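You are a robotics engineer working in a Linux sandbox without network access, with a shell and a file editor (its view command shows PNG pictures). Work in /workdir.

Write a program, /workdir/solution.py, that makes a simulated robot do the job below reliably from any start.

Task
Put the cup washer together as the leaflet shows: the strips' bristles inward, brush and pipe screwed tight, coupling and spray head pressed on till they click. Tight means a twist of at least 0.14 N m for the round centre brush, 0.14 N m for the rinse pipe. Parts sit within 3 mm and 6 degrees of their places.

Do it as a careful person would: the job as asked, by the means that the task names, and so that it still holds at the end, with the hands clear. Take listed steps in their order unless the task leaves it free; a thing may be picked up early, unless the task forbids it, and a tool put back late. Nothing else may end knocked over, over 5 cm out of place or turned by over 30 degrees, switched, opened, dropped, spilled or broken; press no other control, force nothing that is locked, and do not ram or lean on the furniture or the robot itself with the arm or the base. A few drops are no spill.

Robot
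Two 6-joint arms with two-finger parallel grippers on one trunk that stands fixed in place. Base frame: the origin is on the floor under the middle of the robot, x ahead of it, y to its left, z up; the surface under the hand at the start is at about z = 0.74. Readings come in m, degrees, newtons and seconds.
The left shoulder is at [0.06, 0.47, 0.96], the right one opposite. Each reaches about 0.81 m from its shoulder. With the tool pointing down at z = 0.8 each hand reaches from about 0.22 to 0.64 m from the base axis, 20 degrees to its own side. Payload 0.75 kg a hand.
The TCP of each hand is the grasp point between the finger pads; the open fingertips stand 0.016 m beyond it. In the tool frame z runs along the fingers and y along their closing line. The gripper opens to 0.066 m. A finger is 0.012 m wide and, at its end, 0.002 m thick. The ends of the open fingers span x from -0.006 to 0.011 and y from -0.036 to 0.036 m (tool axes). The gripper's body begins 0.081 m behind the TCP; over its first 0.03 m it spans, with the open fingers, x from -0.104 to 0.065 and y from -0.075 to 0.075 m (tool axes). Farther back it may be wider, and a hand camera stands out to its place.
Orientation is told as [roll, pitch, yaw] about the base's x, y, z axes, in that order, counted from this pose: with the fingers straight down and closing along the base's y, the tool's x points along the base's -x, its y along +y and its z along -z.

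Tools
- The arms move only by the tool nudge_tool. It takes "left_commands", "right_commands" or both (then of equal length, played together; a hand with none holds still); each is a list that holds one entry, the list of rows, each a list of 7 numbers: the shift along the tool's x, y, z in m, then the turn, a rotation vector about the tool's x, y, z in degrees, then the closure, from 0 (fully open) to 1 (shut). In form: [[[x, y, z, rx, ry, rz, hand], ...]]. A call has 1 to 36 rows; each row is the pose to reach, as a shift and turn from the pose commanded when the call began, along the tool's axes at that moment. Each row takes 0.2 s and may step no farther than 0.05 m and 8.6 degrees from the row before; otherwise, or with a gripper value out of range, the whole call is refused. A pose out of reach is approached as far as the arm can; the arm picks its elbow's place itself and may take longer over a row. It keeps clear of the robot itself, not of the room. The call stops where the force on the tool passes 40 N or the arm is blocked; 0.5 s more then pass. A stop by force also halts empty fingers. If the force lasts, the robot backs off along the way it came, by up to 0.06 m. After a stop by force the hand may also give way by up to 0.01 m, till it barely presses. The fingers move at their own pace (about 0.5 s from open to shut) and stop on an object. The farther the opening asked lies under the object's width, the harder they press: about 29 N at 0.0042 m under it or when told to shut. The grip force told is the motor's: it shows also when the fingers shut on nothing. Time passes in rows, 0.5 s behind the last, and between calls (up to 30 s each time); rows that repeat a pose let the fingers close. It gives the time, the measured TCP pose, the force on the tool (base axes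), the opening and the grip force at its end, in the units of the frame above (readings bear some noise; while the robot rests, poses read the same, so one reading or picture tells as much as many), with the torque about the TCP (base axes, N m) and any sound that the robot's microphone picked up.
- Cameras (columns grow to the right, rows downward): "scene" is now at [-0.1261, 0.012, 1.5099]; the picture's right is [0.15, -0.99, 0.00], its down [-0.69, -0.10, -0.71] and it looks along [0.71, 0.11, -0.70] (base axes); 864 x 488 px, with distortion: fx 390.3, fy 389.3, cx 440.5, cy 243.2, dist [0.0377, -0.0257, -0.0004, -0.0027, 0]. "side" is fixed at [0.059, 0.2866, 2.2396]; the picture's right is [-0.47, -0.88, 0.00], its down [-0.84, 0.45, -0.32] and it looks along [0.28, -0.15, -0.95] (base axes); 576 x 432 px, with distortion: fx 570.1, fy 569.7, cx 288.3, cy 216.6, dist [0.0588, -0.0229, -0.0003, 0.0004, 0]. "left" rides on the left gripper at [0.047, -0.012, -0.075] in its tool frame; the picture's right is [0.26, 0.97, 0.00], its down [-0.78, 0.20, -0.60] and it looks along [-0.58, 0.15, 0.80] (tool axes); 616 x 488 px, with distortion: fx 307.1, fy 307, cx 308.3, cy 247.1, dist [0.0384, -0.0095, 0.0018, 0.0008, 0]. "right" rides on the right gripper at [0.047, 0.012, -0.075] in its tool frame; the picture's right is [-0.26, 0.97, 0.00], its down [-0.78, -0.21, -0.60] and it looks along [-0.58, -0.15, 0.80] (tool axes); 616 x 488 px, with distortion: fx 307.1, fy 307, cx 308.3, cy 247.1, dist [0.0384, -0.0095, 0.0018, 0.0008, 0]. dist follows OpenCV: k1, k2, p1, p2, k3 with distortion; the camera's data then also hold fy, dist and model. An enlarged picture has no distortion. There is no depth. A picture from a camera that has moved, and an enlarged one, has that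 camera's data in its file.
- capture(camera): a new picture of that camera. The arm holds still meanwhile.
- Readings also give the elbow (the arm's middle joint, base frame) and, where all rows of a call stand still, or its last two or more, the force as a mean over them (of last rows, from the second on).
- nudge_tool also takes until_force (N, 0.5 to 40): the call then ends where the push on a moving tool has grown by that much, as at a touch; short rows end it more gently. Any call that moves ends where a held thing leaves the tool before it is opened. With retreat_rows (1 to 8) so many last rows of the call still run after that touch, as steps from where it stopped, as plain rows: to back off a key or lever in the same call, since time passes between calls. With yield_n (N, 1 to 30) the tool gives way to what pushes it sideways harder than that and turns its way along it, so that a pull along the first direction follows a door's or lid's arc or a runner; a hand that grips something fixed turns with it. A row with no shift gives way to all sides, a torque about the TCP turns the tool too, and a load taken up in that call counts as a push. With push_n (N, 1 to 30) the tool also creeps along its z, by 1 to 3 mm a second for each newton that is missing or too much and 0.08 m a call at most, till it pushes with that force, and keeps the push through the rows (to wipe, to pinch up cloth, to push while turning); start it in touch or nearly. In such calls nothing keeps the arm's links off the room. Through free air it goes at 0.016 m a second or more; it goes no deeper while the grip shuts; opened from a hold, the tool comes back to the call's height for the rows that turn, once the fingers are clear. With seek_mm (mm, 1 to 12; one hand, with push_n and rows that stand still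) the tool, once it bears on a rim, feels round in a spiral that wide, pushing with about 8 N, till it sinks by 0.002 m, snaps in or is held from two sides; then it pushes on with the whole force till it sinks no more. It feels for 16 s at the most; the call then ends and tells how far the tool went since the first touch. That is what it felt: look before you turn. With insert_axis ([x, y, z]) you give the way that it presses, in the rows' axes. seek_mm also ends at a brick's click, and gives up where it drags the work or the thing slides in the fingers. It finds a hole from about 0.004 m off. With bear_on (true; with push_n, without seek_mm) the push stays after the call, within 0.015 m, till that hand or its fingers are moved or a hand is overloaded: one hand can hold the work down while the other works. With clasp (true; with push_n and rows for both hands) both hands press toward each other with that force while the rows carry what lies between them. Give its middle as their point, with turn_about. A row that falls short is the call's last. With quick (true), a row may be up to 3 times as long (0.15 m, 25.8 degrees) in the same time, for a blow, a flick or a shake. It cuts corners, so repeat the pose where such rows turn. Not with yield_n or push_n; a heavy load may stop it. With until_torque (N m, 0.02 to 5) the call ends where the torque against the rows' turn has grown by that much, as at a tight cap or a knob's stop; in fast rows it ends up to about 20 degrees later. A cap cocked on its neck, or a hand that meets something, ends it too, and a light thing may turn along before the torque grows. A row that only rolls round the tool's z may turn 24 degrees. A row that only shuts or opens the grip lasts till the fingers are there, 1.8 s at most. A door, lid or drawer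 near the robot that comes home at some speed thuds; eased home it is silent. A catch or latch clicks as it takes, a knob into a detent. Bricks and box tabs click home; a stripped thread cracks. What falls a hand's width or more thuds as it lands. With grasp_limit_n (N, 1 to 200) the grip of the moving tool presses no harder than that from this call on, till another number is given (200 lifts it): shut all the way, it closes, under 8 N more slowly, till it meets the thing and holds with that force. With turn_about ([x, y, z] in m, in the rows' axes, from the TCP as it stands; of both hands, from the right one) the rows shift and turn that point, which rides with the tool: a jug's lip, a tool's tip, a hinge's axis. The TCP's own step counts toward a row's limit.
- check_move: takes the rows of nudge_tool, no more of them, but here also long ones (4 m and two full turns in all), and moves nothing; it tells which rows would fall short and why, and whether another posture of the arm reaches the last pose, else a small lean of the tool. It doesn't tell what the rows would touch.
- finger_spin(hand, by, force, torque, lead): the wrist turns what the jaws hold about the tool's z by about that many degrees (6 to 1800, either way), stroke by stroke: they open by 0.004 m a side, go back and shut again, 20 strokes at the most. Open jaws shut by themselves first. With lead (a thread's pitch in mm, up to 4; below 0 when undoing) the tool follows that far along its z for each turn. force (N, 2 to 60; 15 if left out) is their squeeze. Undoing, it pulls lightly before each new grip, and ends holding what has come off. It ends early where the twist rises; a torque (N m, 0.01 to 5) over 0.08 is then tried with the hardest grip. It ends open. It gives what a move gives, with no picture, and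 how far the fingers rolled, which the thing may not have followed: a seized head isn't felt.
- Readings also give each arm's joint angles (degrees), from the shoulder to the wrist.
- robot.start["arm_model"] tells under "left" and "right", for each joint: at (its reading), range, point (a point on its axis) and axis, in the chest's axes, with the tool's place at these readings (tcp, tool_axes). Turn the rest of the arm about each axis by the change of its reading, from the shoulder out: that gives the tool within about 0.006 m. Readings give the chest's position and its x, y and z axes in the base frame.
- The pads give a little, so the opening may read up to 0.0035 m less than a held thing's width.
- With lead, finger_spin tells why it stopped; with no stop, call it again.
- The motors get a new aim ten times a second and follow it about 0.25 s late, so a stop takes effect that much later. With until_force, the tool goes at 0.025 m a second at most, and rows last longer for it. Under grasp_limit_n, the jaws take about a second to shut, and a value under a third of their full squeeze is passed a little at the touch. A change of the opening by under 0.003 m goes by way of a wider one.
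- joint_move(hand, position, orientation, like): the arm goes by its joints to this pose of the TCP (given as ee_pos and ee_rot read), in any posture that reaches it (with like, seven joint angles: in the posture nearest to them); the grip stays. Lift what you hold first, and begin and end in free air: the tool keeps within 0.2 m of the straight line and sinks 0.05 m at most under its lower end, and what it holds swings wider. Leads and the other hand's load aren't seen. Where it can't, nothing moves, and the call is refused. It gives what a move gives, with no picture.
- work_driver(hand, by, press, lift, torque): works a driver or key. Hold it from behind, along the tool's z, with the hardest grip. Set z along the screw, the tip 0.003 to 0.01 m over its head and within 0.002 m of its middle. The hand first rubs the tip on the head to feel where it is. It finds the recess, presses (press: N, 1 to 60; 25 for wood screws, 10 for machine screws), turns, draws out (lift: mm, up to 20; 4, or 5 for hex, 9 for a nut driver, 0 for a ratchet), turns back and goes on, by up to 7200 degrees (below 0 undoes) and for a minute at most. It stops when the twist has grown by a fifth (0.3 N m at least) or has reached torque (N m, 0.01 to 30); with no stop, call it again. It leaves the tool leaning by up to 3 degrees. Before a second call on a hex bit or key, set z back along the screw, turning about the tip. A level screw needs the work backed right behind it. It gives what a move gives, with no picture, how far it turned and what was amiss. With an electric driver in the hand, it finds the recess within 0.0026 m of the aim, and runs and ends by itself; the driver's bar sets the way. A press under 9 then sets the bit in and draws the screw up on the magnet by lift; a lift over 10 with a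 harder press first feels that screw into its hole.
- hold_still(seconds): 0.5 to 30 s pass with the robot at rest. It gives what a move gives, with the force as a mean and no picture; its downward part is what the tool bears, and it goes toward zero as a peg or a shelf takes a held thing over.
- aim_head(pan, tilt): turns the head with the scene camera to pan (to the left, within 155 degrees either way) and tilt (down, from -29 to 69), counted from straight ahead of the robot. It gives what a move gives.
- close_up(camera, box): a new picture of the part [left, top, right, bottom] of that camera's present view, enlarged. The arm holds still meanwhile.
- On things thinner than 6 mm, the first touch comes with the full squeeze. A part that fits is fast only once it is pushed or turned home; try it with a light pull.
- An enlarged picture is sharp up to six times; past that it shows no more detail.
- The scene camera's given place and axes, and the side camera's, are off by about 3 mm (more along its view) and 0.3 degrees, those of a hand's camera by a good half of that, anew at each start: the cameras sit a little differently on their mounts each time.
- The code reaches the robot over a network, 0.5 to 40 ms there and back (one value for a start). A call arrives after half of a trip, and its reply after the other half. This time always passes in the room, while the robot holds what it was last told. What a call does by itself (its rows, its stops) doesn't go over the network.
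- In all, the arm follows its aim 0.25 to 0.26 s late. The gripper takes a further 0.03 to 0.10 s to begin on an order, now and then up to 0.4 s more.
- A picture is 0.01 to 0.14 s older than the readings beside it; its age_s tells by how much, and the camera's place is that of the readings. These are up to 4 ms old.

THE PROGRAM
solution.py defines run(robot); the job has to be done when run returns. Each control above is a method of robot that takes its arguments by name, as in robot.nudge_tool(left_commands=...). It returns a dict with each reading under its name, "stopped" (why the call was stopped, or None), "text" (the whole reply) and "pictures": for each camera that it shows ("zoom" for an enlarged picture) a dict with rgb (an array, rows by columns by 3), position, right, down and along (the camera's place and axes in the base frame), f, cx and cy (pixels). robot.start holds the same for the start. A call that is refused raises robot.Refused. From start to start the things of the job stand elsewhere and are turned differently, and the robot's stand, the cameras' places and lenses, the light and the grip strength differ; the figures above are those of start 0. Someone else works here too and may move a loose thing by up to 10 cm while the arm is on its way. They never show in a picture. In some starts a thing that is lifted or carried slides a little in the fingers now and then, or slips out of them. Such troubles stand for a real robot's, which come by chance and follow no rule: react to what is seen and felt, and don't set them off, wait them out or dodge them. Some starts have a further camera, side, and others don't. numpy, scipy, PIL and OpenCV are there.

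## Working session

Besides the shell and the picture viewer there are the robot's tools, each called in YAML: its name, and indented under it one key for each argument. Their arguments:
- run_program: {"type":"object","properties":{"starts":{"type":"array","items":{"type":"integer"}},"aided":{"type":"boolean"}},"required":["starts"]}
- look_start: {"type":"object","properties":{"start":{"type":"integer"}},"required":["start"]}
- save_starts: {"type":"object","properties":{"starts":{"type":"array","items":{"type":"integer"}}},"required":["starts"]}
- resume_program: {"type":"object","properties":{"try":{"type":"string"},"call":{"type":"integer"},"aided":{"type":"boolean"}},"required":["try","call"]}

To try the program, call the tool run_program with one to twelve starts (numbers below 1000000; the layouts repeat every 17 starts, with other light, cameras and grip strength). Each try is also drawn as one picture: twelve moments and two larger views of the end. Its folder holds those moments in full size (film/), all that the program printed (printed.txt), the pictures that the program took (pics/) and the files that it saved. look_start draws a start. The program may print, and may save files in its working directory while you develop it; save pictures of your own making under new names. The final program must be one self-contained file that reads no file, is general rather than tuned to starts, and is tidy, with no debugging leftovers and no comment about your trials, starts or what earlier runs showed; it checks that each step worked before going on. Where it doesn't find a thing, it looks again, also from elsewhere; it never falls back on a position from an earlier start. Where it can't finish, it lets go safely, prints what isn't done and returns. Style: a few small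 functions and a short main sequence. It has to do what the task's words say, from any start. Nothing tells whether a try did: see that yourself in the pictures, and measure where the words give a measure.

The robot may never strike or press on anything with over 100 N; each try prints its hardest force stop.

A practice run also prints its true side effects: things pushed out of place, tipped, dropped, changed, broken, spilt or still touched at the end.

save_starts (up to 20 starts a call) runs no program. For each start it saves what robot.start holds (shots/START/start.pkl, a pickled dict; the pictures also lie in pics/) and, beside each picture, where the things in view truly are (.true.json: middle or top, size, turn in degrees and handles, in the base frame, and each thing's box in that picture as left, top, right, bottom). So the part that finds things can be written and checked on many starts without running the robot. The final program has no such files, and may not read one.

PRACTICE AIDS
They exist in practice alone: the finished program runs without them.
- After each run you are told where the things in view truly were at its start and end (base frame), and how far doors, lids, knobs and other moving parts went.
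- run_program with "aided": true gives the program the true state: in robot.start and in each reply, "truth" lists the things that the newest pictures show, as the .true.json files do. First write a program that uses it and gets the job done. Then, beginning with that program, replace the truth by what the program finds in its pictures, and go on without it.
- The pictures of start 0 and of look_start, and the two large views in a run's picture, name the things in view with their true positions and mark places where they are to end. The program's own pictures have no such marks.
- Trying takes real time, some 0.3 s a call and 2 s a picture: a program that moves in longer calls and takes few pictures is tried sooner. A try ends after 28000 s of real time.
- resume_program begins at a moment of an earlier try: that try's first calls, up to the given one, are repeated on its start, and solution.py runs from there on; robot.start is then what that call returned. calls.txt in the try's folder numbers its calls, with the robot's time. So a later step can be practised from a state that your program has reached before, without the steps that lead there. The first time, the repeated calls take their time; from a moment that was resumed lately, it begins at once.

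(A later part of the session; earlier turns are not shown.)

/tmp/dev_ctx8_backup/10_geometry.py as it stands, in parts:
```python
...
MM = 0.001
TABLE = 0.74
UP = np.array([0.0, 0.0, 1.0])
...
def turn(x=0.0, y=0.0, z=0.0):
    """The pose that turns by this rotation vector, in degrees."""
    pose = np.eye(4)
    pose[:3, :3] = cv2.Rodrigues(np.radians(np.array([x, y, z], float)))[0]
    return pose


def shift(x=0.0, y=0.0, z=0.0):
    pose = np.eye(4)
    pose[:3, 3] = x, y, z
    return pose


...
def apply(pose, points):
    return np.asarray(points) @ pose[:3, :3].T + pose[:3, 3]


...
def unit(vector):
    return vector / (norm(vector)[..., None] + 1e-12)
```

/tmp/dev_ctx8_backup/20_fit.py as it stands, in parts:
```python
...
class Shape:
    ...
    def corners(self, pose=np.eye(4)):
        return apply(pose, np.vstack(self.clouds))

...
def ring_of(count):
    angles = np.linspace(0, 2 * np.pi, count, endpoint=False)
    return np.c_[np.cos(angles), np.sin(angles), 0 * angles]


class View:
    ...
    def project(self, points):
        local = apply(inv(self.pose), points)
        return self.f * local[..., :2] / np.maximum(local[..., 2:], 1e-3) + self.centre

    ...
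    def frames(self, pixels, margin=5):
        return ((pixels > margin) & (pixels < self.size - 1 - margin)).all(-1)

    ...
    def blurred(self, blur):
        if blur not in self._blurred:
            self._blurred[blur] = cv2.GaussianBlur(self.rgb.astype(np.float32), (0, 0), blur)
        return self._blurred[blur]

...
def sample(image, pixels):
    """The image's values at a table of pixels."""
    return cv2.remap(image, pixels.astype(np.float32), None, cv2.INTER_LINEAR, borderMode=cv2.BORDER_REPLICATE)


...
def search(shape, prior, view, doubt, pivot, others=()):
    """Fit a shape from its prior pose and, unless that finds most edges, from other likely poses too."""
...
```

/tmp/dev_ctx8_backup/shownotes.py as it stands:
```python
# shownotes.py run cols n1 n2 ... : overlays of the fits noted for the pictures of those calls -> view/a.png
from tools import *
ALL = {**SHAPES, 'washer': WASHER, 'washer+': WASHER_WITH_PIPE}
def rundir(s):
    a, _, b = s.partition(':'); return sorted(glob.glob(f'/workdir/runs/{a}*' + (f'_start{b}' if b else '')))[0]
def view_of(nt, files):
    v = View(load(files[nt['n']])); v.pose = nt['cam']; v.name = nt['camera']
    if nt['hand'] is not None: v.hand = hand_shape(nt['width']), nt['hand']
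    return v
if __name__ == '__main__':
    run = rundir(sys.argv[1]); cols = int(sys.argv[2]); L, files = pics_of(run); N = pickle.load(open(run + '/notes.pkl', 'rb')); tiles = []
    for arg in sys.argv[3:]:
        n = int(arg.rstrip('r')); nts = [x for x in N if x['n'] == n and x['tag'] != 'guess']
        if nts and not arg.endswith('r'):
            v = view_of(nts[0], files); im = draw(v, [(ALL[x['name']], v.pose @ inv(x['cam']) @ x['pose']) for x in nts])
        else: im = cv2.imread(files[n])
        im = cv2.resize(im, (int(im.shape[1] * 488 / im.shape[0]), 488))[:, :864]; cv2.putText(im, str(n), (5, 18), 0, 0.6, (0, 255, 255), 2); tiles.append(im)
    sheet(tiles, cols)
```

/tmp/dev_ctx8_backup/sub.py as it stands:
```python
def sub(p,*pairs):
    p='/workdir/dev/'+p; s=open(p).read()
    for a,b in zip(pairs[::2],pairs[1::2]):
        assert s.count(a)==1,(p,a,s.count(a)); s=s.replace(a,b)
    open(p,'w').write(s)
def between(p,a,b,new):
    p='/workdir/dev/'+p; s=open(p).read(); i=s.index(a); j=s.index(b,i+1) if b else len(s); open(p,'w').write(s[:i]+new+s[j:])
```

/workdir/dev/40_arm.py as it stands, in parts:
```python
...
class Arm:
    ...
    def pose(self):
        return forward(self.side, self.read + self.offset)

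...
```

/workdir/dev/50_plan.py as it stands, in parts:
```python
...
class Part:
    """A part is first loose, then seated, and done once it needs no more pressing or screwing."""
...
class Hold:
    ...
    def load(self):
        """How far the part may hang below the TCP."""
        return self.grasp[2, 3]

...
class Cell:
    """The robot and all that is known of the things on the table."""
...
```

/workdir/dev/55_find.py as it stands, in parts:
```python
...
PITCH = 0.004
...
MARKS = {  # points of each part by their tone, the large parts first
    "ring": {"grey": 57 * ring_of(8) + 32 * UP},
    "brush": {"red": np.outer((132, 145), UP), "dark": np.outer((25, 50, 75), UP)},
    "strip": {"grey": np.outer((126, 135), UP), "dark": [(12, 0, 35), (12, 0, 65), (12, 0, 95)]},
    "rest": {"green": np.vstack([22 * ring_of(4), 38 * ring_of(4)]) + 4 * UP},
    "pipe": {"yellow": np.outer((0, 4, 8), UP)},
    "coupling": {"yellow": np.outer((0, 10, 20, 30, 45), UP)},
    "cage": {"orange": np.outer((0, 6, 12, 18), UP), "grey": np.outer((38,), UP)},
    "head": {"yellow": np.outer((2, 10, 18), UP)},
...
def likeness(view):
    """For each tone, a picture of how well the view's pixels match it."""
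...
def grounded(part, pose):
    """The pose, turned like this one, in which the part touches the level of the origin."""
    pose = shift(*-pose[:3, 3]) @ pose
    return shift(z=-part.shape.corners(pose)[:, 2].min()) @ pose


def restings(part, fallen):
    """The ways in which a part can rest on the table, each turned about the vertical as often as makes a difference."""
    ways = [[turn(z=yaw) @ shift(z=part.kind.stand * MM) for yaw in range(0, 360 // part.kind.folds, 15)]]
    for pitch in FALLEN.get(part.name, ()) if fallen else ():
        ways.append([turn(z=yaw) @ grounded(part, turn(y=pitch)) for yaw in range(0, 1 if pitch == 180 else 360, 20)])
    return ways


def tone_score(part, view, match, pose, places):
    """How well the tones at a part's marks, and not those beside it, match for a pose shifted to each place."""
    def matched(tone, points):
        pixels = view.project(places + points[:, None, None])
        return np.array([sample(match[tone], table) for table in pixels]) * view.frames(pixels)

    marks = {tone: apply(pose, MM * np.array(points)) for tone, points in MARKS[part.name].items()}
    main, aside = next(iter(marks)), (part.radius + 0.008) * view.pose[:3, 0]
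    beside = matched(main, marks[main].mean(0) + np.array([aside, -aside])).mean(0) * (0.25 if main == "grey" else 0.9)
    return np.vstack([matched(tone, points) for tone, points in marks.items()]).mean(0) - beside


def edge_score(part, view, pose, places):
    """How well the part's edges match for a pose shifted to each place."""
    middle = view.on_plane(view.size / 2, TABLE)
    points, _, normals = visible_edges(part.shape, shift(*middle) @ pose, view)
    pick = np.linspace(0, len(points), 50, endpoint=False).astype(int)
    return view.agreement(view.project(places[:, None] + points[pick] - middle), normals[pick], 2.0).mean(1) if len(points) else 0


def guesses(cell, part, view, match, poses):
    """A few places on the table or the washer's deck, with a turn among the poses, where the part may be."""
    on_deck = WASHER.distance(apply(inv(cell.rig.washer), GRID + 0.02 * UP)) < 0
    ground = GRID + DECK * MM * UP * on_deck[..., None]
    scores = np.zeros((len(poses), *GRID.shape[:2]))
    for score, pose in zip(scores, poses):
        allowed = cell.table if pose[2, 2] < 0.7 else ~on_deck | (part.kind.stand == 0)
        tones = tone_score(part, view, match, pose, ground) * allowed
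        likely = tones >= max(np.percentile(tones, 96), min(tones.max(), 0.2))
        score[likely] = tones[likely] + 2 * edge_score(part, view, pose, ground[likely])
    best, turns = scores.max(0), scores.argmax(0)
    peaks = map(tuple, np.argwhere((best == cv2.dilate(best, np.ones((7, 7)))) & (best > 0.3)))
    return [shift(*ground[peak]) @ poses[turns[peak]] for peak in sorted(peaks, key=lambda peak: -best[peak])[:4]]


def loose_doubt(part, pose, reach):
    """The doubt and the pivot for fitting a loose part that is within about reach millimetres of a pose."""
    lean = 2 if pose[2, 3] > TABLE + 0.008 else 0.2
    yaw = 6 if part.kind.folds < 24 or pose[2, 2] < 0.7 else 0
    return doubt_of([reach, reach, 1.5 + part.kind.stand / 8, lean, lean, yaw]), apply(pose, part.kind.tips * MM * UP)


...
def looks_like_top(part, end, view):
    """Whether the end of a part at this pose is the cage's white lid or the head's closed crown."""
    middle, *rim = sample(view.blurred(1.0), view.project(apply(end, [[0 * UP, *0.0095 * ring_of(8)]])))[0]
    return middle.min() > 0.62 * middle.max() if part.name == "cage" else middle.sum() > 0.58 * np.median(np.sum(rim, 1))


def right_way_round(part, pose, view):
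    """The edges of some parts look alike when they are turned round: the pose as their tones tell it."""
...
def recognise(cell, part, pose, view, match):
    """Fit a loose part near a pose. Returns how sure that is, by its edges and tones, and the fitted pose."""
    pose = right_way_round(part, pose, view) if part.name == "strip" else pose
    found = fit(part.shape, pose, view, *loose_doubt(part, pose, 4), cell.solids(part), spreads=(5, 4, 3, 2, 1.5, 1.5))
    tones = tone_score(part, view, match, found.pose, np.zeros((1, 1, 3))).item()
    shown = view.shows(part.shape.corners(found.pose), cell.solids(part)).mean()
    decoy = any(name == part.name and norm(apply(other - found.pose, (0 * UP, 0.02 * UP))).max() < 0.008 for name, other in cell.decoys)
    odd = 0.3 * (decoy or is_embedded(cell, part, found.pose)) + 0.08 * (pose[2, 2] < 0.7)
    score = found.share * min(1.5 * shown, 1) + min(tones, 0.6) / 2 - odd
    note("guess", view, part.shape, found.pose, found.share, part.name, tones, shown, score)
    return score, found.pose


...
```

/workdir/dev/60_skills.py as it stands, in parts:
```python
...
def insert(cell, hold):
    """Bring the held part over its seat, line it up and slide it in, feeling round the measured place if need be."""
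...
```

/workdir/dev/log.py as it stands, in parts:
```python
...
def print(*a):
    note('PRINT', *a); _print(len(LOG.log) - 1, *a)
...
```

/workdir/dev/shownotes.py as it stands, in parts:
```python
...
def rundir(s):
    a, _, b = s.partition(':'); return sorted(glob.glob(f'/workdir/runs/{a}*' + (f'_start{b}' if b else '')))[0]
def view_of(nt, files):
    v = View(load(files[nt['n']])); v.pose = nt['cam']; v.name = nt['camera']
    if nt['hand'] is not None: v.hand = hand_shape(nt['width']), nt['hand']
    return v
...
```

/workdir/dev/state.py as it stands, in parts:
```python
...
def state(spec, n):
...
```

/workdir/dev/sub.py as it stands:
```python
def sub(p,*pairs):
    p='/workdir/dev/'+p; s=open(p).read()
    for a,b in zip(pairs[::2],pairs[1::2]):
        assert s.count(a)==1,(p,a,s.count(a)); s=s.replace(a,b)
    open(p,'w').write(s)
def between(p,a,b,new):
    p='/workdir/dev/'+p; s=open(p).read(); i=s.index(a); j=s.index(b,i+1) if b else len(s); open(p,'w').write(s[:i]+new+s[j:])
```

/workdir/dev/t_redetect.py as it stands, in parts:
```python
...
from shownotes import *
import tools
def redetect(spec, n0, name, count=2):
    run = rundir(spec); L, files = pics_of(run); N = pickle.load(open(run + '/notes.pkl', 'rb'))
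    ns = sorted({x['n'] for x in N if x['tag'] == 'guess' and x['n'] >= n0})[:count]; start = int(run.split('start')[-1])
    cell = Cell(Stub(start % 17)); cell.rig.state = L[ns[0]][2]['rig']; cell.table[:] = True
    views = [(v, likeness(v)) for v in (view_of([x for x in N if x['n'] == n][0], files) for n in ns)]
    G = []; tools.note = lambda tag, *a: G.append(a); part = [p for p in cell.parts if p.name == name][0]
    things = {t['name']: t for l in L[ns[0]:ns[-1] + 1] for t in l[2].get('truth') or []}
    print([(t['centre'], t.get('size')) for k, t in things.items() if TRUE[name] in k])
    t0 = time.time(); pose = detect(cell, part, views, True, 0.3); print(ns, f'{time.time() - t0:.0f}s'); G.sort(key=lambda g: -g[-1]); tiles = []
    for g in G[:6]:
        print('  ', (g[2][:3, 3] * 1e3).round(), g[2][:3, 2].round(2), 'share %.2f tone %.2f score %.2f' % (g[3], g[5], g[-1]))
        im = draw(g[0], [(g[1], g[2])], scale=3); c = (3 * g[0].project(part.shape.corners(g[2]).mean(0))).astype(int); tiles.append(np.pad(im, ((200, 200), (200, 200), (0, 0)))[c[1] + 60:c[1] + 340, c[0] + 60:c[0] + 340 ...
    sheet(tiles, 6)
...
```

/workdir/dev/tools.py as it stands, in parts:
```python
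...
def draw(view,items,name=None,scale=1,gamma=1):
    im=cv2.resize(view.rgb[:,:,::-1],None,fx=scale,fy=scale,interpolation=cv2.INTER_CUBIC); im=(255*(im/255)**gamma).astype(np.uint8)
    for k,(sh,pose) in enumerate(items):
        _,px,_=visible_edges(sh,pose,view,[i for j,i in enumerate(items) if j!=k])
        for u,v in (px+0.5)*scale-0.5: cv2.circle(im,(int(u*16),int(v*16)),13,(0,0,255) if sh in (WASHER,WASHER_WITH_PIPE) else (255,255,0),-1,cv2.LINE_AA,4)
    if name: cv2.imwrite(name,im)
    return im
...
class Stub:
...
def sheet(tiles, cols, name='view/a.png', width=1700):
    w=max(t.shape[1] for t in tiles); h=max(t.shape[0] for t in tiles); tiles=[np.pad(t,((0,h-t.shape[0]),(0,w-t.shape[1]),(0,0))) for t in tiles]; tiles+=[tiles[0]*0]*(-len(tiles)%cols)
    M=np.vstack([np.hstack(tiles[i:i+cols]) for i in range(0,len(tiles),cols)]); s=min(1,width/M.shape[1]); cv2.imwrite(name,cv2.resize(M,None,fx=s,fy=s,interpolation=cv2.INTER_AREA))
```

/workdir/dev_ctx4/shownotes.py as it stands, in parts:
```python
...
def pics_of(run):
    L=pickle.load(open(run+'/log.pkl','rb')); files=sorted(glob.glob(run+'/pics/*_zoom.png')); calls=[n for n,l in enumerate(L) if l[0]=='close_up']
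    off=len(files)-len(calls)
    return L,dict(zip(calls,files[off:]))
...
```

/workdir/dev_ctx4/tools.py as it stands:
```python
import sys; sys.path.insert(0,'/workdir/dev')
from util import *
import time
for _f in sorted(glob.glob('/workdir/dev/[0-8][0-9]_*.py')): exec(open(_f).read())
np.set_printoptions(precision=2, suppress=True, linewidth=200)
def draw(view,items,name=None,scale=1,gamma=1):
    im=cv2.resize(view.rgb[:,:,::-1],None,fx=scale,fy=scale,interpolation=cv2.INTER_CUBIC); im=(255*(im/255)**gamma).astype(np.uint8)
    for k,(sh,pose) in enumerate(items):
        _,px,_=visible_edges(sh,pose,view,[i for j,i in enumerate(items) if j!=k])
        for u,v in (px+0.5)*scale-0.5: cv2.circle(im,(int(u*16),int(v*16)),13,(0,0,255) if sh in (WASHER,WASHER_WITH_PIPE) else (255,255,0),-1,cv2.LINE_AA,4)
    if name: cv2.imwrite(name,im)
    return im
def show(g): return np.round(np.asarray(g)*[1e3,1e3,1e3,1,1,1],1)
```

```bash
cd /workdir && export OMP_NUM_THREADS=1 OPENBLAS_NUM_THREADS=1 && cat > dev/t_tones.py <<'EOF'
# t_tones.py RUN:START:call ... : picture and tone map side by side
from shownotes import *
PAINT = {'wood': (90, 120, 150), 'grey': (255, 255, 255), 'dark': (0, 0, 0), 'red': (0, 0, 255), 'orange': (0, 128, 255), 'green': (0, 200, 0), 'yellow': (0, 255, 255)}
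tiles = []
for arg in sys.argv[1:]:
    a, b, n = arg.split(':'); run = rundir(f'{a}:{b}'); L, files = pics_of(run); N = pickle.load(open(run + '/notes.pkl', 'rb'))
    v = view_of([x for x in N if x['n'] >= int(n) and x['tag'] == 'guess'][0], files); m = likeness(v)
    tiles += [v.rgb[:, :, ::-1], np.clip(sum(m[k][..., None] * PAINT[k] for k in m) + (1 - sum(m.values())).clip(0)[..., None] * (200, 0, 0), 0, 255).astype(np.uint8)]
sheet(tiles, 2)
EOF
python3 dev/t_tones.py 022:137:236 022:137:237 021:109:0
```

```text
(no output)
```

View /workdir/view/a.png

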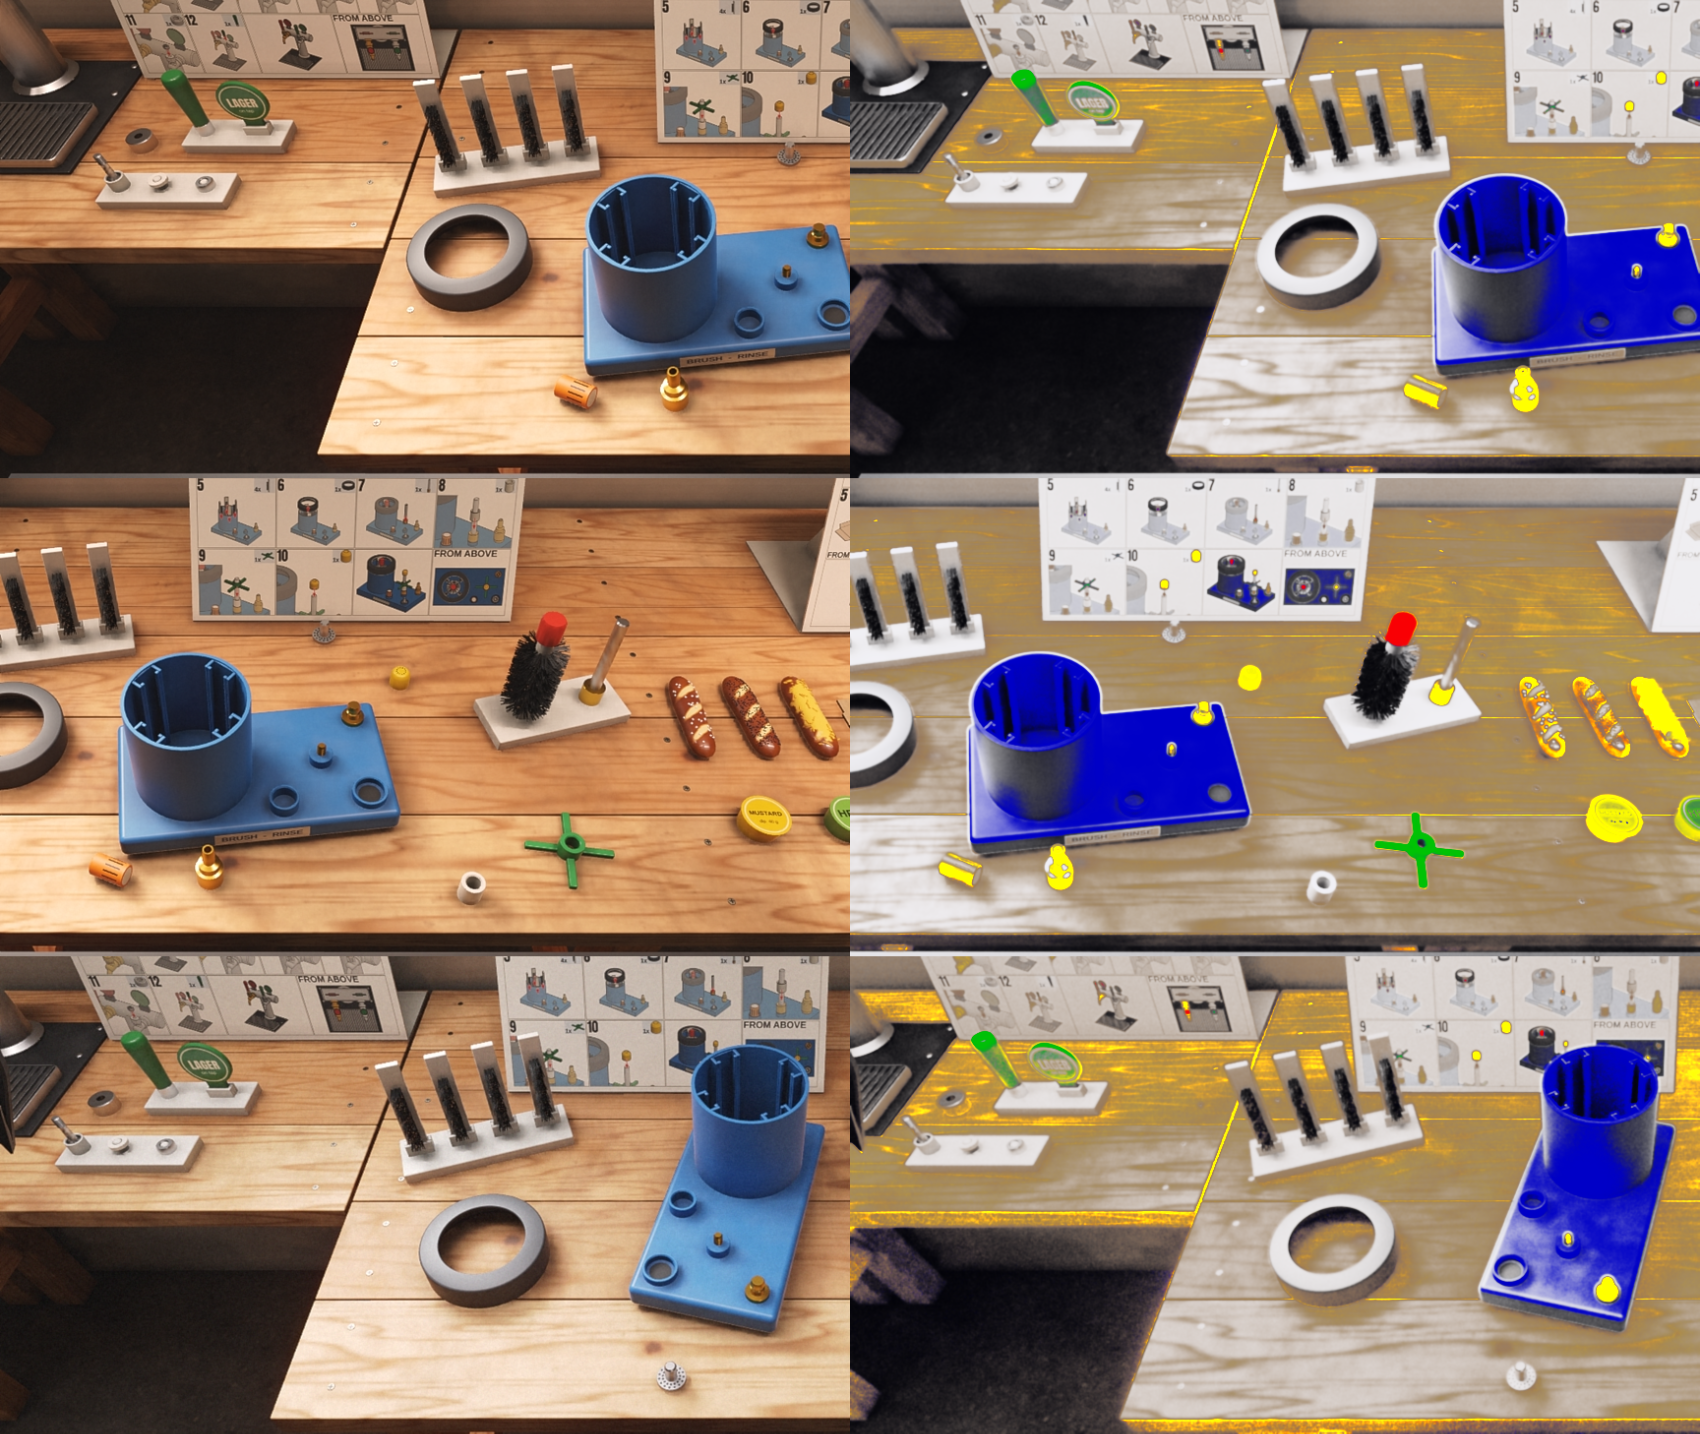

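```bash
cd /workdir && export OMP_NUM_THREADS=1 OPENBLAS_NUM_THREADS=1 && python3 - <<'EOF'
import sys; sys.path.insert(0,'/workdir/dev')
from sub import *
sub('55_find.py',
'''def tone_score(part, view, match, pose, places):
    """How well the tones at a part's marks, and not those beside it, match for a pose shifted to each place."""''',
'''def tone_scores(part, view, match, pose, places):
    """How well the tones match at a part's marks, and its main tone beside it, for a pose shifted to each place."""''',
'''    beside = matched(main, marks[main].mean(0) + np.array([aside, -aside])).mean(0) * (0.25 if main == "grey" else 0.9)
    return np.vstack([matched(tone, points) for tone, points in marks.items()]).mean(0) - beside
''', '''    beside = matched(main, marks[main].mean(0) + np.array([aside, -aside])).mean(0) * (0.25 if main == "grey" else 0.9)
    return np.vstack([matched(tone, points) for tone, points in marks.items()]).mean(0), beside
''',
'''        tones = tone_score(part, view, match, pose, ground) * allowed
        likely = tones >= max(np.percentile(tones, 96), min(tones.max(), 0.2))
''', '''        marked, beside = tone_scores(part, view, match, pose, ground)
        tones = (marked - 2.2 * beside) * allowed
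        likely = tones >= max(np.percentile(tones, 85), min(tones.max(), 0.15))
''',
'''    tones = tone_score(part, view, match, found.pose, np.zeros((1, 1, 3))).item()
''', '''    tones = np.subtract(*tone_scores(part, view, match, found.pose, np.zeros((1, 1, 3)))).item()
''',
'key=lambda peak: -best[peak])[:4]]', 'key=lambda peak: -best[peak])[:6]]')
EOF
python3 dev/t_redetect.py 022:137 38 cage; python3 dev/t_redetect.py 022:137 228 sieve
(python3 dev/t_survey.py 021:102 021:104 021:107 021:108 021:109 021:110 > /tmp/s1.txt 2>&1 &); time python3 dev/t_survey.py 021:112 021:113 021:114 021:115 021:117 021:118 > /tmp/s2.txt 2>&1; sleep 8; cat /tmp/s1.txt /tmp/s2.txt | sed 's/([0-9.,-]*)//g; s/ ok//g'
```

```text
[([0.304, 0.151, 0.752], [0.024, 0.024, 0.038])]
[46, 47] 3s
   [ 561. -168.  740.] [0. 0. 1.] share 0.65 tone 0.35 score 0.82
   [300.  52. 778.] [ 0.02  0.   -1.  ] share 0.66 tone 0.47 score 0.82
   [299.  52. 740.] [-0.  0.  1.] share 0.60 tone 0.43 score 0.81
   [299.  52. 740.] [-0. -0.  1.] share 0.60 tone 0.41 score 0.81
   [300.  52. 778.] [ 0.02  0.   -1.  ] share 0.66 tone 0.44 score 0.80
   [ 541. -395.  753.] [ 0.83 -0.56 -0.02] share 0.55 tone 0.64 score 0.77
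[([0.656, -0.085, 0.754], [0.03, 0.03, 0.028])]
[236, 237] 4s
   [663. -79. 740.] [-0.  0.  1.] share 0.65 tone 0.53 score 0.91
   [662. -79. 740.] [-0.  0.  1.] share 0.67 tone 0.48 score 0.91
   [ 748. -258.  756.] [ 0.88 -0.31 -0.35] share 0.77 tone 0.32 score 0.85
   [ 376. -111.  790.] [ 0.87 -0.32 -0.38] share 0.78 tone 0.29 score 0.85
   [764. 681. 756.] [ 0.72  0.59 -0.36] share 0.74 tone 0.32 score 0.82
   [661. 220. 755.] [ 0.94  0.01 -0.35] share 0.48 tone 0.79 score 0.70
021:102 rin 1.22/0.70|bru 1.03/0.71|str 1.05/0.87|str 1.05/0.91|str 1.09/0.91|str 1.03/0.91|res 1.08/0.47|pip 1.08/0.77|cou 1.02/0.80|cag 1.15/0.71|hea 1.11/0.79|sie 1.01/0.68|sle 1.21/0.74
021:104 rin 1.24/0.69|bru 1.06/0.74|str 1.11/0.80|str 1.12/0.73|str 1.07/0.75|str 1.05/0.75|res 1.08/0.48|pip 1.12/0.73|cou 1.06/0.80|cag 1.12/0.78|hea 1.14/0.80|sie 0.99/0.59|sle 1.17/0.64
021:107 rin 1.23/0.69|bru 1.07/0.71|str 1.09/0.72|str 1.09/0.85|str 1.06/0.85|str 1.04/0.85|res 1.06/0.49|pip 1.06/0.77|cou 1.04/0.77|cag NONE 0.71/0.73|hea 1.14/0.85|sie 1.07/0.70|sle 1.21/0.77
021:108 rin 1.22/0.70|bru 1.05/0.77|str 1.04/0.77|str 1.00/0.77|str 0.99/0.77|str 0.98/0.77|res 1.06/0.50|pip 1.08/0.74|cou 1.10/0.71|cag 1.09/0.60|hea 1.12/0.84|sie 1.01/0.64|sle 1.17/0.66
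021:109 rin 1.23/0.70|bru 1.05/0.75|str 1.07/0.91|str 1.07/0.91|str 0.99/0.91|str WRONG0.65,0.23 0.89/0.91|res 1.05/0.44|pip 1.08/0.68|cou 1.08/0.77|cag 1.16/0.71|hea 1.05/0.79|sie 1.02/0.70|sle 1.22/0.74
021:110 rin 1.24/0.72|bru 1.04/0.71|str 1.09/0.71|str 1.09/0.71|str 1.09/0.72|str 1.07/0.72|res 1.09/0.46|pip 1.10/0.63|cou 1.05/0.77|cag 1.18/0.75|hea 1.15/0.85|sie NONE -/0.67|sle 1.18/0.67
021:112 rin 1.23/0.67|bru 1.08/0.67|str 1.07/0.83|str 1.05/0.74|str 1.05/0.74|str 1.04/0.73|res 1.07/0.46|pip 1.06/0.69|cou 1.04/0.79|cag 1.17/0.75|hea 1.11/0.73|sie 0.97/0.66|sle 1.20/0.56
021:113 rin 1.22/0.70|bru 1.03/0.73|str 1.04/0.91|str 1.03/0.79|str 1.00/0.79|str 1.06/0.76|res 1.07/0.46|pip 1.11/0.69|cou 1.05/0.78|cag 1.11/0.73|hea 1.13/0.80|sie 1.10/0.70|sle 1.17/0.75
021:114 rin 1.23/0.67|bru 1.03/0.73|str 1.05/0.71|str 1.05/0.74|str 1.03/0.76|str 1.00/0.71|res 1.05/0.43|pip 1.09/0.75|cou 0.93/0.78|cag 1.11/0.72|hea 1.07/0.81|sie 0.99/0.65|sle 1.09/0.77
021:115 rin 1.23/0.73|bru 1.06/0.73|str 1.08/0.73|str 1.09/0.73|str 1.08/0.73|str 1.09/0.73|res 1.04/0.50|pip 1.08/0.67|cou 1.04/0.79|cag 1.14/0.73|hea 1.14/0.75|sie 0.96/0.70|sle 1.19/0.75
021:117 rin 1.23/0.72|bru 1.09/0.77|str 1.03/0.92|str 1.03/0.76|str 1.02/0.75|str 1.02/0.72|res 1.07/0.47|pip 1.09/0.76|cou 1.06/0.74|cag 1.12/0.78|hea 1.13/0.68|sie 0.97/0.72|sle 1.21/0.73
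021:118 rin 1.21/0.69|bru 1.09/0.73|str 1.06/0.89|str 1.04/0.77|str 1.00/0.71|str 0.99/0.77|res 1.07/0.47|pip 1.11/0.71|cou 1.08/0.81|cag NONE -/0.65|hea 1.12/0.65|sie 1.02/0.77|sle 1.22/0.63
real	1m52.616s
user	1m50.000s
sys	0m1.829s
```

```bash
cd /workdir && export OMP_NUM_THREADS=1 OPENBLAS_NUM_THREADS=1 && python3 - <<'EOF'
import sys; sys.path.insert(0,'/workdir/dev')
from sub import *
sub('t_redetect.py', "import tools\n", "import tools\nfrom state import state\n",
"cell = Cell(Stub(start % 17)); cell.rig.state = L[ns[0]][2]['rig']; cell.table[:] = True", "cell = state(spec, ns[1]); cell.rig.state = L[ns[0]][2]['rig']",
"part = [p for p in cell.parts if p.name == name][0]", "part = [p for p in cell.parts if p.name == name][0]; part.pose = part.stand = None; part.seated = False")
sub('55_find.py', '''    middle, *rim = sample(view.blurred(1.0), view.project(apply(end, [[0 * UP, *0.0095 * ring_of(8)]])))[0]
    return middle.min() > 0.62 * middle.max() if part.name == "cage" else middle.sum() > 0.58 * np.median(np.sum(rim, 1))
''', '''    radius = 0.011 if part.name == "cage" else 0.0095
    colours = sample(view.blurred(0.7), view.project(apply(end, [[0 * UP, *radius * ring_of(12)]])))[0] + 1
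    paleness, brightness = colours.min(1) / colours.max(1), colours.sum(1)
    if part.name == "cage":
        return paleness[0] > min(np.percentile(paleness[1:], 25) + 0.15, 0.78)
    return brightness[0] > 0.58 * np.median(brightness[1:])
''')
EOF
python3 dev/t_redetect.py 022:137 228 sieve; python3 dev/t_redetect.py 022:137 38 cage 8;  cat > /tmp/t1.py <<'EOF'
import sys; sys.path.insert(0,'/workdir/dev')
from shownotes import *
for run in sorted(glob.glob('runs/019*')+glob.glob('runs/02[12]*')):
    L, files = pics_of(run); N = pickle.load(open(run + '/notes.pkl', 'rb')); out=[]
    for x in N:
        if x['tag']=='spot' and x['name'] in('cage',) and x['share']>.5:
            v=view_of(x,files); part=Part(x['name']); pose=x['pose']
            c = sample(v.blurred(0.7), v.project(apply(pose@shift(z=0.038), [[0 * UP, *0.011 * ring_of(12)]])))[0]+1; p=c.min(1)/c.max(1)
            out.append(f"{p[0]:.2f}/{np.percentile(p[1:],25):.2f}{'' if right_way_round(part,pose,v) is pose else 'REV'}")
    print(run[5:],' '.join(out), end='; ')
EOF
python3 /tmp/t1.py
```

```text
[([0.656, -0.085, 0.754], [0.03, 0.03, 0.028])]
[236, 237] 4s
   [663. -79. 740.] [-0.  0.  1.] share 0.65 tone 0.53 score 0.91
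   [662. -79. 740.] [-0.  0.  1.] share 0.67 tone 0.48 score 0.91
   [ 748. -258.  756.] [ 0.88 -0.31 -0.35] share 0.77 tone 0.32 score 0.85
   [ 377. -112.  790.] [ 0.88 -0.3  -0.38] share 0.78 tone 0.27 score 0.84
   [ 758. -259.  740.] [0. 0. 1.] share 0.49 tone 0.38 score 0.68
   [592. 644. 740.] [-0. -0.  1.] share 0.37 tone 0.75 score 0.67
[([0.304, 0.151, 0.752], [0.024, 0.024, 0.038])]
[46, 47, 49, 52, 55, 58, 61, 64] 10s
   [ 735. -272.  752.] [ 0.18  0.98 -0.02] share 0.74 tone 0.16 score 0.75
   [296. 143. 740.] [0. 0. 1.] share 0.43 tone 0.72 score 0.73
   [491. 140. 752.] [ 0.15 -0.99  0.  ] share 0.74 tone 0.13 score 0.72
   [380. -96. 774.] [-0.01 -0.02  1.  ] share 0.63 tone 0.19 score 0.72
   [ 501. -153.  785.] [ 0.19 -0.98  0.  ] share 0.50 tone 0.58 score 0.71
   [296. 143. 740.] [0. 0. 1.] share 0.41 tone 0.76 score 0.71
019_start52 0.99/0.86 0.99/0.83; 019_start53 0.96/0.33 0.96/0.32 0.96/0.19 0.90/0.16; 019_start58 1.00/0.23 0.98/0.25; 019_start60 0.81/0.22 0.84/0.25; 019_start66 0.95/0.20 0.94/0.19 0.95/0.20 0.94/0.19; 021_start102 0.90/0.19 0.87/0.19; 021_start104 0.98/0.26 0.93/0.25 0.99/0.33 0.98/0.27; 021_start107 0.94/0.27 0.96/0.31; 021_start108 0.95/0.62 0.95/0.69; 021_start109 0.90/0.19 0.89/0.22; 021_start110 0.98/0.29 0.97/0.27; 021_start112 0.92/0.27 0.91/0.28 0.99/0.20 0.92/0.21; 021_start113 0.87/0.17 0.90/0.34; 021_start114 0.83/0.14 0.81/0.16; 021_start115 0.99/0.26 0.99/0.28 0.99/0.22 0.96/0.21; 021_start117 0.94/0.28 0.93/0.27 0.93/0.34 0.93/0.34; 021_start118 0.90/0.23 0.89/0.21; 022_start137 0.93/0.68 0.20/0.22REV 0.22/0.22 0.58/0.58; 022_start140 ; 022_start141 ; 
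```

```bash
cd /workdir && export OMP_NUM_THREADS=1 OPENBLAS_NUM_THREADS=1 && python3 - <<'EOF'
import sys; sys.path.insert(0,'/workdir/dev')
from sub import *
between('55_find.py','def tone_scores(','def edge_score(','''def tone_score(part, view, match, pose, places, glare):
    """How well the tones at a part's marks, and not those beside it, match for a pose shifted to each place.

    Glare turns the wood grey, so grey beside a part counts only by that share.
    """
    def matched(tone, points):
        pixels = view.project(places + points[:, None, None])
        return np.array([sample(match[tone], table) for table in pixels]) * view.frames(pixels)

    marks = {tone: apply(pose, MM * np.array(points)) for tone, points in MARKS[part.name].items()}
    main, aside = next(iter(marks)), (part.radius + 0.008) * unit(np.cross(pose[:3, 2], view.pose[:3, 2]))
    beside = matched(main, marks[main].mean(0) + np.array([aside, -aside])).mean(0) * (glare if main == "grey" else 0.9)
    return np.vstack([matched(tone, points) for tone, points in marks.items()]).mean(0) - beside


''')
sub('55_find.py', '''        marked, beside = tone_scores(part, view, match, pose, ground)
        tones = (marked - 2.2 * beside) * allowed
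''', '''        tones = tone_score(part, view, match, pose, ground, 0.55) * allowed
''', '''np.subtract(*tone_scores(part, view, match, found.pose, np.zeros((1, 1, 3)))).item()''', '''tone_score(part, view, match, found.pose, np.zeros((1, 1, 3)), 0.25).item()''')
EOF
python3 dev/t_redetect.py 022:137 228 sieve; python3 dev/t_redetect.py 022:137 38 cage 8
```

```text
[([0.656, -0.085, 0.754], [0.03, 0.03, 0.028])]
[236, 237] 4s
   [663. -79. 740.] [-0.  0.  1.] share 0.65 tone 0.53 score 0.91
   [662. -79. 740.] [-0.  0.  1.] share 0.67 tone 0.48 score 0.91
   [ 750. -254.  756.] [ 0.87 -0.33 -0.36] share 0.74 tone 0.36 score 0.84
   [ 377. -112.  790.] [ 0.88 -0.3  -0.38] share 0.78 tone 0.27 score 0.84
   [ 758. -259.  740.] [0. 0. 1.] share 0.49 tone 0.38 score 0.68
   [592. 644. 740.] [-0. -0.  1.] share 0.37 tone 0.75 score 0.67
[([0.304, 0.151, 0.752], [0.024, 0.024, 0.038])]
[46, 47, 49, 52, 55, 58, 61, 64] 11s
   [ 735. -272.  752.] [ 0.18  0.98 -0.02] share 0.74 tone 0.16 score 0.75
   [296. 143. 740.] [0. 0. 1.] share 0.43 tone 0.72 score 0.73
   [380. -96. 774.] [-0.01 -0.02  1.  ] share 0.63 tone 0.19 score 0.72
   [297. 137. 752.] [ 0.2   0.98 -0.01] share 0.51 tone 0.58 score 0.72
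   [296. 143. 740.] [0. 0. 1.] share 0.41 tone 0.76 score 0.71
   [ 390. -180.  812.] [ 0.03  0.02 -1.  ] share 0.69 tone 0.17 score 0.70
```

```bash
cd /workdir && export OMP_NUM_THREADS=1 OPENBLAS_NUM_THREADS=1 && cat > /tmp/t3.py <<'EOF'
import sys; sys.path.insert(0,'/workdir/dev')
from shownotes import *
import tools
spec='022:137'; run = rundir(spec); L, files = pics_of(run); N = pickle.load(open(run + '/notes.pkl', 'rb')); tiles=[]
for n in (46,61):
    name,mid='cage',(0.304,0.151,0.752)
    v=view_of([x for x in N if x['n']==n][0],files); m=likeness(v); cell=Cell(Stub(1)); cell.rig.state=L[n][2]['rig']; cell.table[:]=True
    part=[p for p in cell.parts if p.name==name][0]; res=[]
    tools.note=lambda tag,*a: G.append(a)
    for pose in restings(part,True)[1]:
            place=np.array([*(np.array(mid)-part.shape.corners(pose).mean(0))[:2],TABLE]); P=place+PITCH*np.array([[(i,j,0) for i in range(-3,4)] for j in range(-3,4)])
            t=tone_score(part,v,m,pose,P,.55).ravel(); e=edge_score(part,v,pose,P.reshape(-1,3)); k=(t+2*e).argmax(); res.append((t[k]+2*e[k],t[k],e[k],shift(*P.reshape(-1,3)[k])@pose))
    res.sort(key=lambda r:-r[0])
    for r in res[:4]:
        G=[]; recognise(cell,part,r[3],v,m); g=G[0]; print(n,name,np.round(r[:3],2),r[3][:3,3].round(3),r[3][:3,2].round(2),np.round([g[3],*g[5:]],2),g[2][:3,2].round(2))
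        im = draw(g[0], [(g[1], g[2])], scale=4); c = (4 * g[0].project(np.array(mid))).astype(int); tiles.append(np.pad(im, ((200, 200), (200, 200), (0, 0)))[c[1] + 20:c[1] + 380, c[0] + 20:c[0] + 380])
sheet(tiles,4)
EOF
python3 /tmp/t3.py
```

```text
46 cage [1.39 0.75 0.32] [0.3  0.16 0.75] [-0.5  -0.87  0.  ] [0.39 0.78 1.   0.61] [-0.54 -0.84 -0.01]
46 cage [1.3  0.73 0.28] [0.3  0.17 0.75] [-0.17 -0.98  0.  ] [0.51 0.77 1.   0.73] [-0.24 -0.97  0.02]
46 cage [1.27 0.57 0.35] [0.3  0.14 0.75] [0.17 0.98 0.  ] [0.5  0.58 1.   0.71] [ 0.22  0.98 -0.01]
46 cage [1.26 0.54 0.36] [0.29 0.14 0.75] [0.5  0.87 0.  ] [0.61 0.51 1.   0.78] [0.5  0.87 0.  ]
61 cage [1.43 0.79 0.32] [0.3  0.14 0.75] [0.17 0.98 0.  ] [0.46 0.61 1.   0.68] [0.21 0.98 0.  ]
61 cage [1.23 0.67 0.28] [0.3  0.14 0.75] [-0.17  0.98  0.  ] [0.31 0.63 1.   0.53] [-0.26  0.97  0.  ]
61 cage [1.16 0.45 0.35] [0.3  0.18 0.75] [-0.17 -0.98  0.  ] [0.46 0.69 1.   0.68] [-0.21 -0.98 -0.  ]
61 cage [1.09 0.76 0.17] [0.31 0.17 0.75] [-0.5  -0.87  0.  ] [0.53 0.55 1.   0.73] [-0.48 -0.88 -0.03]
```

View /workdir/view/a.png

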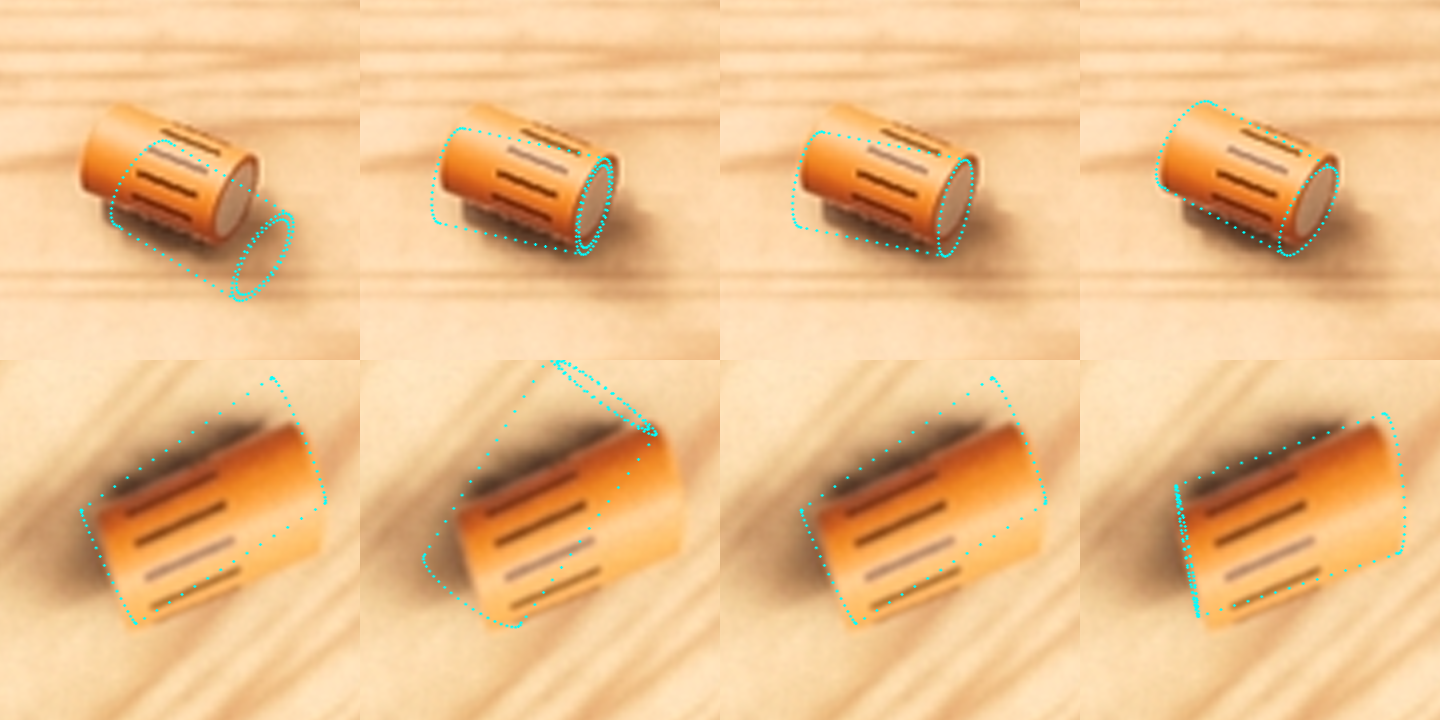

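```bash
cd /workdir && export OMP_NUM_THREADS=1 OPENBLAS_NUM_THREADS=1 && python3 - <<'EOF'
import sys; sys.path.insert(0,'/workdir/dev')
from sub import *
sub('55_find.py', '''"cage": {"orange": np.outer((0, 6, 12, 18), UP), "grey"''', '''"cage": {"orange": np.vstack([8 * ring_of(4) + z * UP for z in (3, 16)]), "grey"''',
'''+ 0.08 * (pose[2, 2] < 0.7)
''', '''+ 0.08 * (pose[2, 2] < 0.7) + max(0.25 - tones, 0)
''')
EOF
python3 dev/t_redetect.py 022:137 38 cage 8
(python3 dev/t_survey.py 021:102 021:104 021:107 021:108 021:109 021:110 > /tmp/s1.txt 2>&1 &); python3 dev/t_survey.py 021:112 021:113 021:114 021:115 021:117 021:118 > /tmp/s2.txt 2>&1; sleep 8; cat /tmp/s1.txt /tmp/s2.txt | sed 's/([0-9.,-]*)//g; s/ ok//g; s/rin.*|res/res/'
```

```text
[([0.304, 0.151, 0.752], [0.024, 0.024, 0.038])]
[46, 47, 49, 52, 55, 58, 61, 64] 17s
   [ 501. -154.  785.] [ 0.16 -0.99  0.  ] share 0.50 tone 0.50 score 0.67
   [ 365. -520.  740.] [0. 0. 1.] share 0.46 tone 0.35 score 0.63
   [ 568. -167.  740.] [0. 0. 1.] share 0.61 tone 0.18 score 0.62
   [297. 137. 752.] [ 0.2   0.98 -0.01] share 0.51 tone 0.34 score 0.60
   [620. -59. 741.] [-0.  0.  1.] share 0.45 tone 0.27 score 0.59
   [300. 149. 740.] [-0. -0.  1.] share 0.37 tone 0.44 score 0.59
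021:102 res 1.08/0.47|pip 1.08/0.77|cou 1.02/0.80|cag 1.15/0.70|hea 1.11/0.79|sie 1.01/0.68|sle 1.21/0.74
021:104 res 1.08/0.48|pip 1.12/0.73|cou 1.06/0.80|cag 1.12/0.73|hea 1.14/0.77|sie 0.99/0.59|sle 1.17/0.64
021:107 res 1.06/0.49|pip 1.06/0.75|cou 1.05/0.77|cag NONE 0.55/0.70|hea 1.14/0.85|sie 1.07/0.70|sle 1.21/0.71
021:108 res 1.06/0.50|pip 1.08/0.74|cou 1.10/0.71|cag 1.09/0.57|hea 1.12/0.84|sie 1.01/0.64|sle 1.17/0.66
021:109 res 1.05/0.43|pip 1.08/0.68|cou 1.08/0.77|cag 1.16/0.69|hea 1.05/0.79|sie 1.02/0.70|sle 1.22/0.74
021:110 res 1.09/0.46|pip 1.10/0.63|cou 1.05/0.77|cag 1.18/0.73|hea 1.15/0.85|sie NONE -/0.67|sle 1.18/0.64
021:112 res 1.07/0.46|pip 1.06/0.69|cou 1.04/0.79|cag 1.17/0.78|hea 1.11/0.73|sie 0.97/0.66|sle 1.20/0.56
021:113 res 1.07/0.46|pip 1.11/0.69|cou 1.05/0.78|cag 1.11/0.72|hea 1.13/0.80|sie 1.10/0.70|sle 1.17/0.75
021:114 res 1.05/0.43|pip 1.09/0.75|cou 0.93/0.78|cag 1.11/0.74|hea 1.07/0.81|sie 0.99/0.65|sle 1.09/0.77
021:115 res 1.04/0.50|pip 1.08/0.67|cou 1.04/0.79|cag 1.14/0.73|hea 1.14/0.75|sie 0.96/0.70|sle 1.19/0.75
021:117 res 1.07/0.47|pip 1.09/0.76|cou 1.06/0.74|cag 1.12/0.70|hea 1.13/0.68|sie 0.97/0.72|sle 1.21/0.73
021:118 res 1.07/0.47|pip 1.11/0.71|cou 1.08/0.81|cag NONE -/0.60|hea 1.12/0.65|sie 1.02/0.77|sle 1.22/0.63
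```

```bash
cd /workdir && export OMP_NUM_THREADS=1 OPENBLAS_NUM_THREADS=1 && python3 - <<'EOF'
import sys; sys.path.insert(0,'/workdir/dev')
from sub import *
sub('55_find.py', '''"cage": {"orange": np.vstack([8 * ring_of(4) + z * UP for z in (3, 16)]), "grey"''', '''"cage": {"orange": np.outer((0, 6, 12, 18), UP), "grey"''')
EOF
cat > /tmp/t3.py <<'EOF'
import sys; sys.path.insert(0,'/workdir/dev')
from shownotes import *
import tools
spec='022:137'; run = rundir(spec); L, files = pics_of(run); N = pickle.load(open(run + '/notes.pkl', 'rb')); tiles=[]
for n in (45,46,61):
    name,mid='cage',(0.304,0.151,0.752)
    v=view_of([x for x in N if x['n']==n][0],files); m=likeness(v); cell=Cell(Stub(1)); cell.rig.state=L[n][2]['rig']; cell.table[:]=True
    part=[p for p in cell.parts if p.name==name][0]; res=[]
    for yaw in (60,80,240,260):
        pose=turn(z=yaw)@grounded(part,turn(y=90))
        pose=shift(*(np.array(mid)-part.shape.corners(pose).mean(0))[:2],TABLE)@pose; t0=time.time()
        g=search(part.shape,pose,v,*loose_doubt(part,pose,6))
        print(n,yaw,round(g.share,2),g.pose[:3,2].round(2),round(tone_score(part,v,m,g.pose,np.zeros((1,1,3)),.25).item(),2),round(time.time()-t0,2))
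        im = draw(v, [(part.shape, g.pose)], scale=4); c = (4 * v.project(np.array(mid))).astype(int); tiles.append(np.pad(im, ((200, 200), (200, 200), (0, 0)))[c[1] + 20:c[1] + 380, c[0] + 20:c[0] + 380])
sheet(tiles,4,width=1100)
EOF
python3 /tmp/t3.py
```

```text
45 60 0.72 [0.43 0.9  0.01] 0.35 0.05
45 80 0.76 [0.39 0.92 0.02] 0.23 0.2
45 240 0.74 [-0.42 -0.91 -0.  ] 0.34 0.02
45 260 0.79 [-0.38 -0.93 -0.01] 0.41 0.21
46 60 0.65 [0.44 0.9  0.  ] 0.35 0.24
46 80 0.69 [0.36 0.93 0.02] 0.12 0.16
46 240 0.68 [-0.42 -0.91  0.  ] 0.28 0.24
46 260 0.69 [-0.36 -0.93 -0.  ] 0.49 0.19
61 60 0.69 [0.41 0.91 0.02] 0.32 0.21
61 80 0.69 [0.37 0.93 0.01] 0.15 0.14
61 240 0.72 [-0.41 -0.91 -0.02] 0.26 0.22
61 260 0.72 [-0.37 -0.93 -0.01] 0.33 0.13
```

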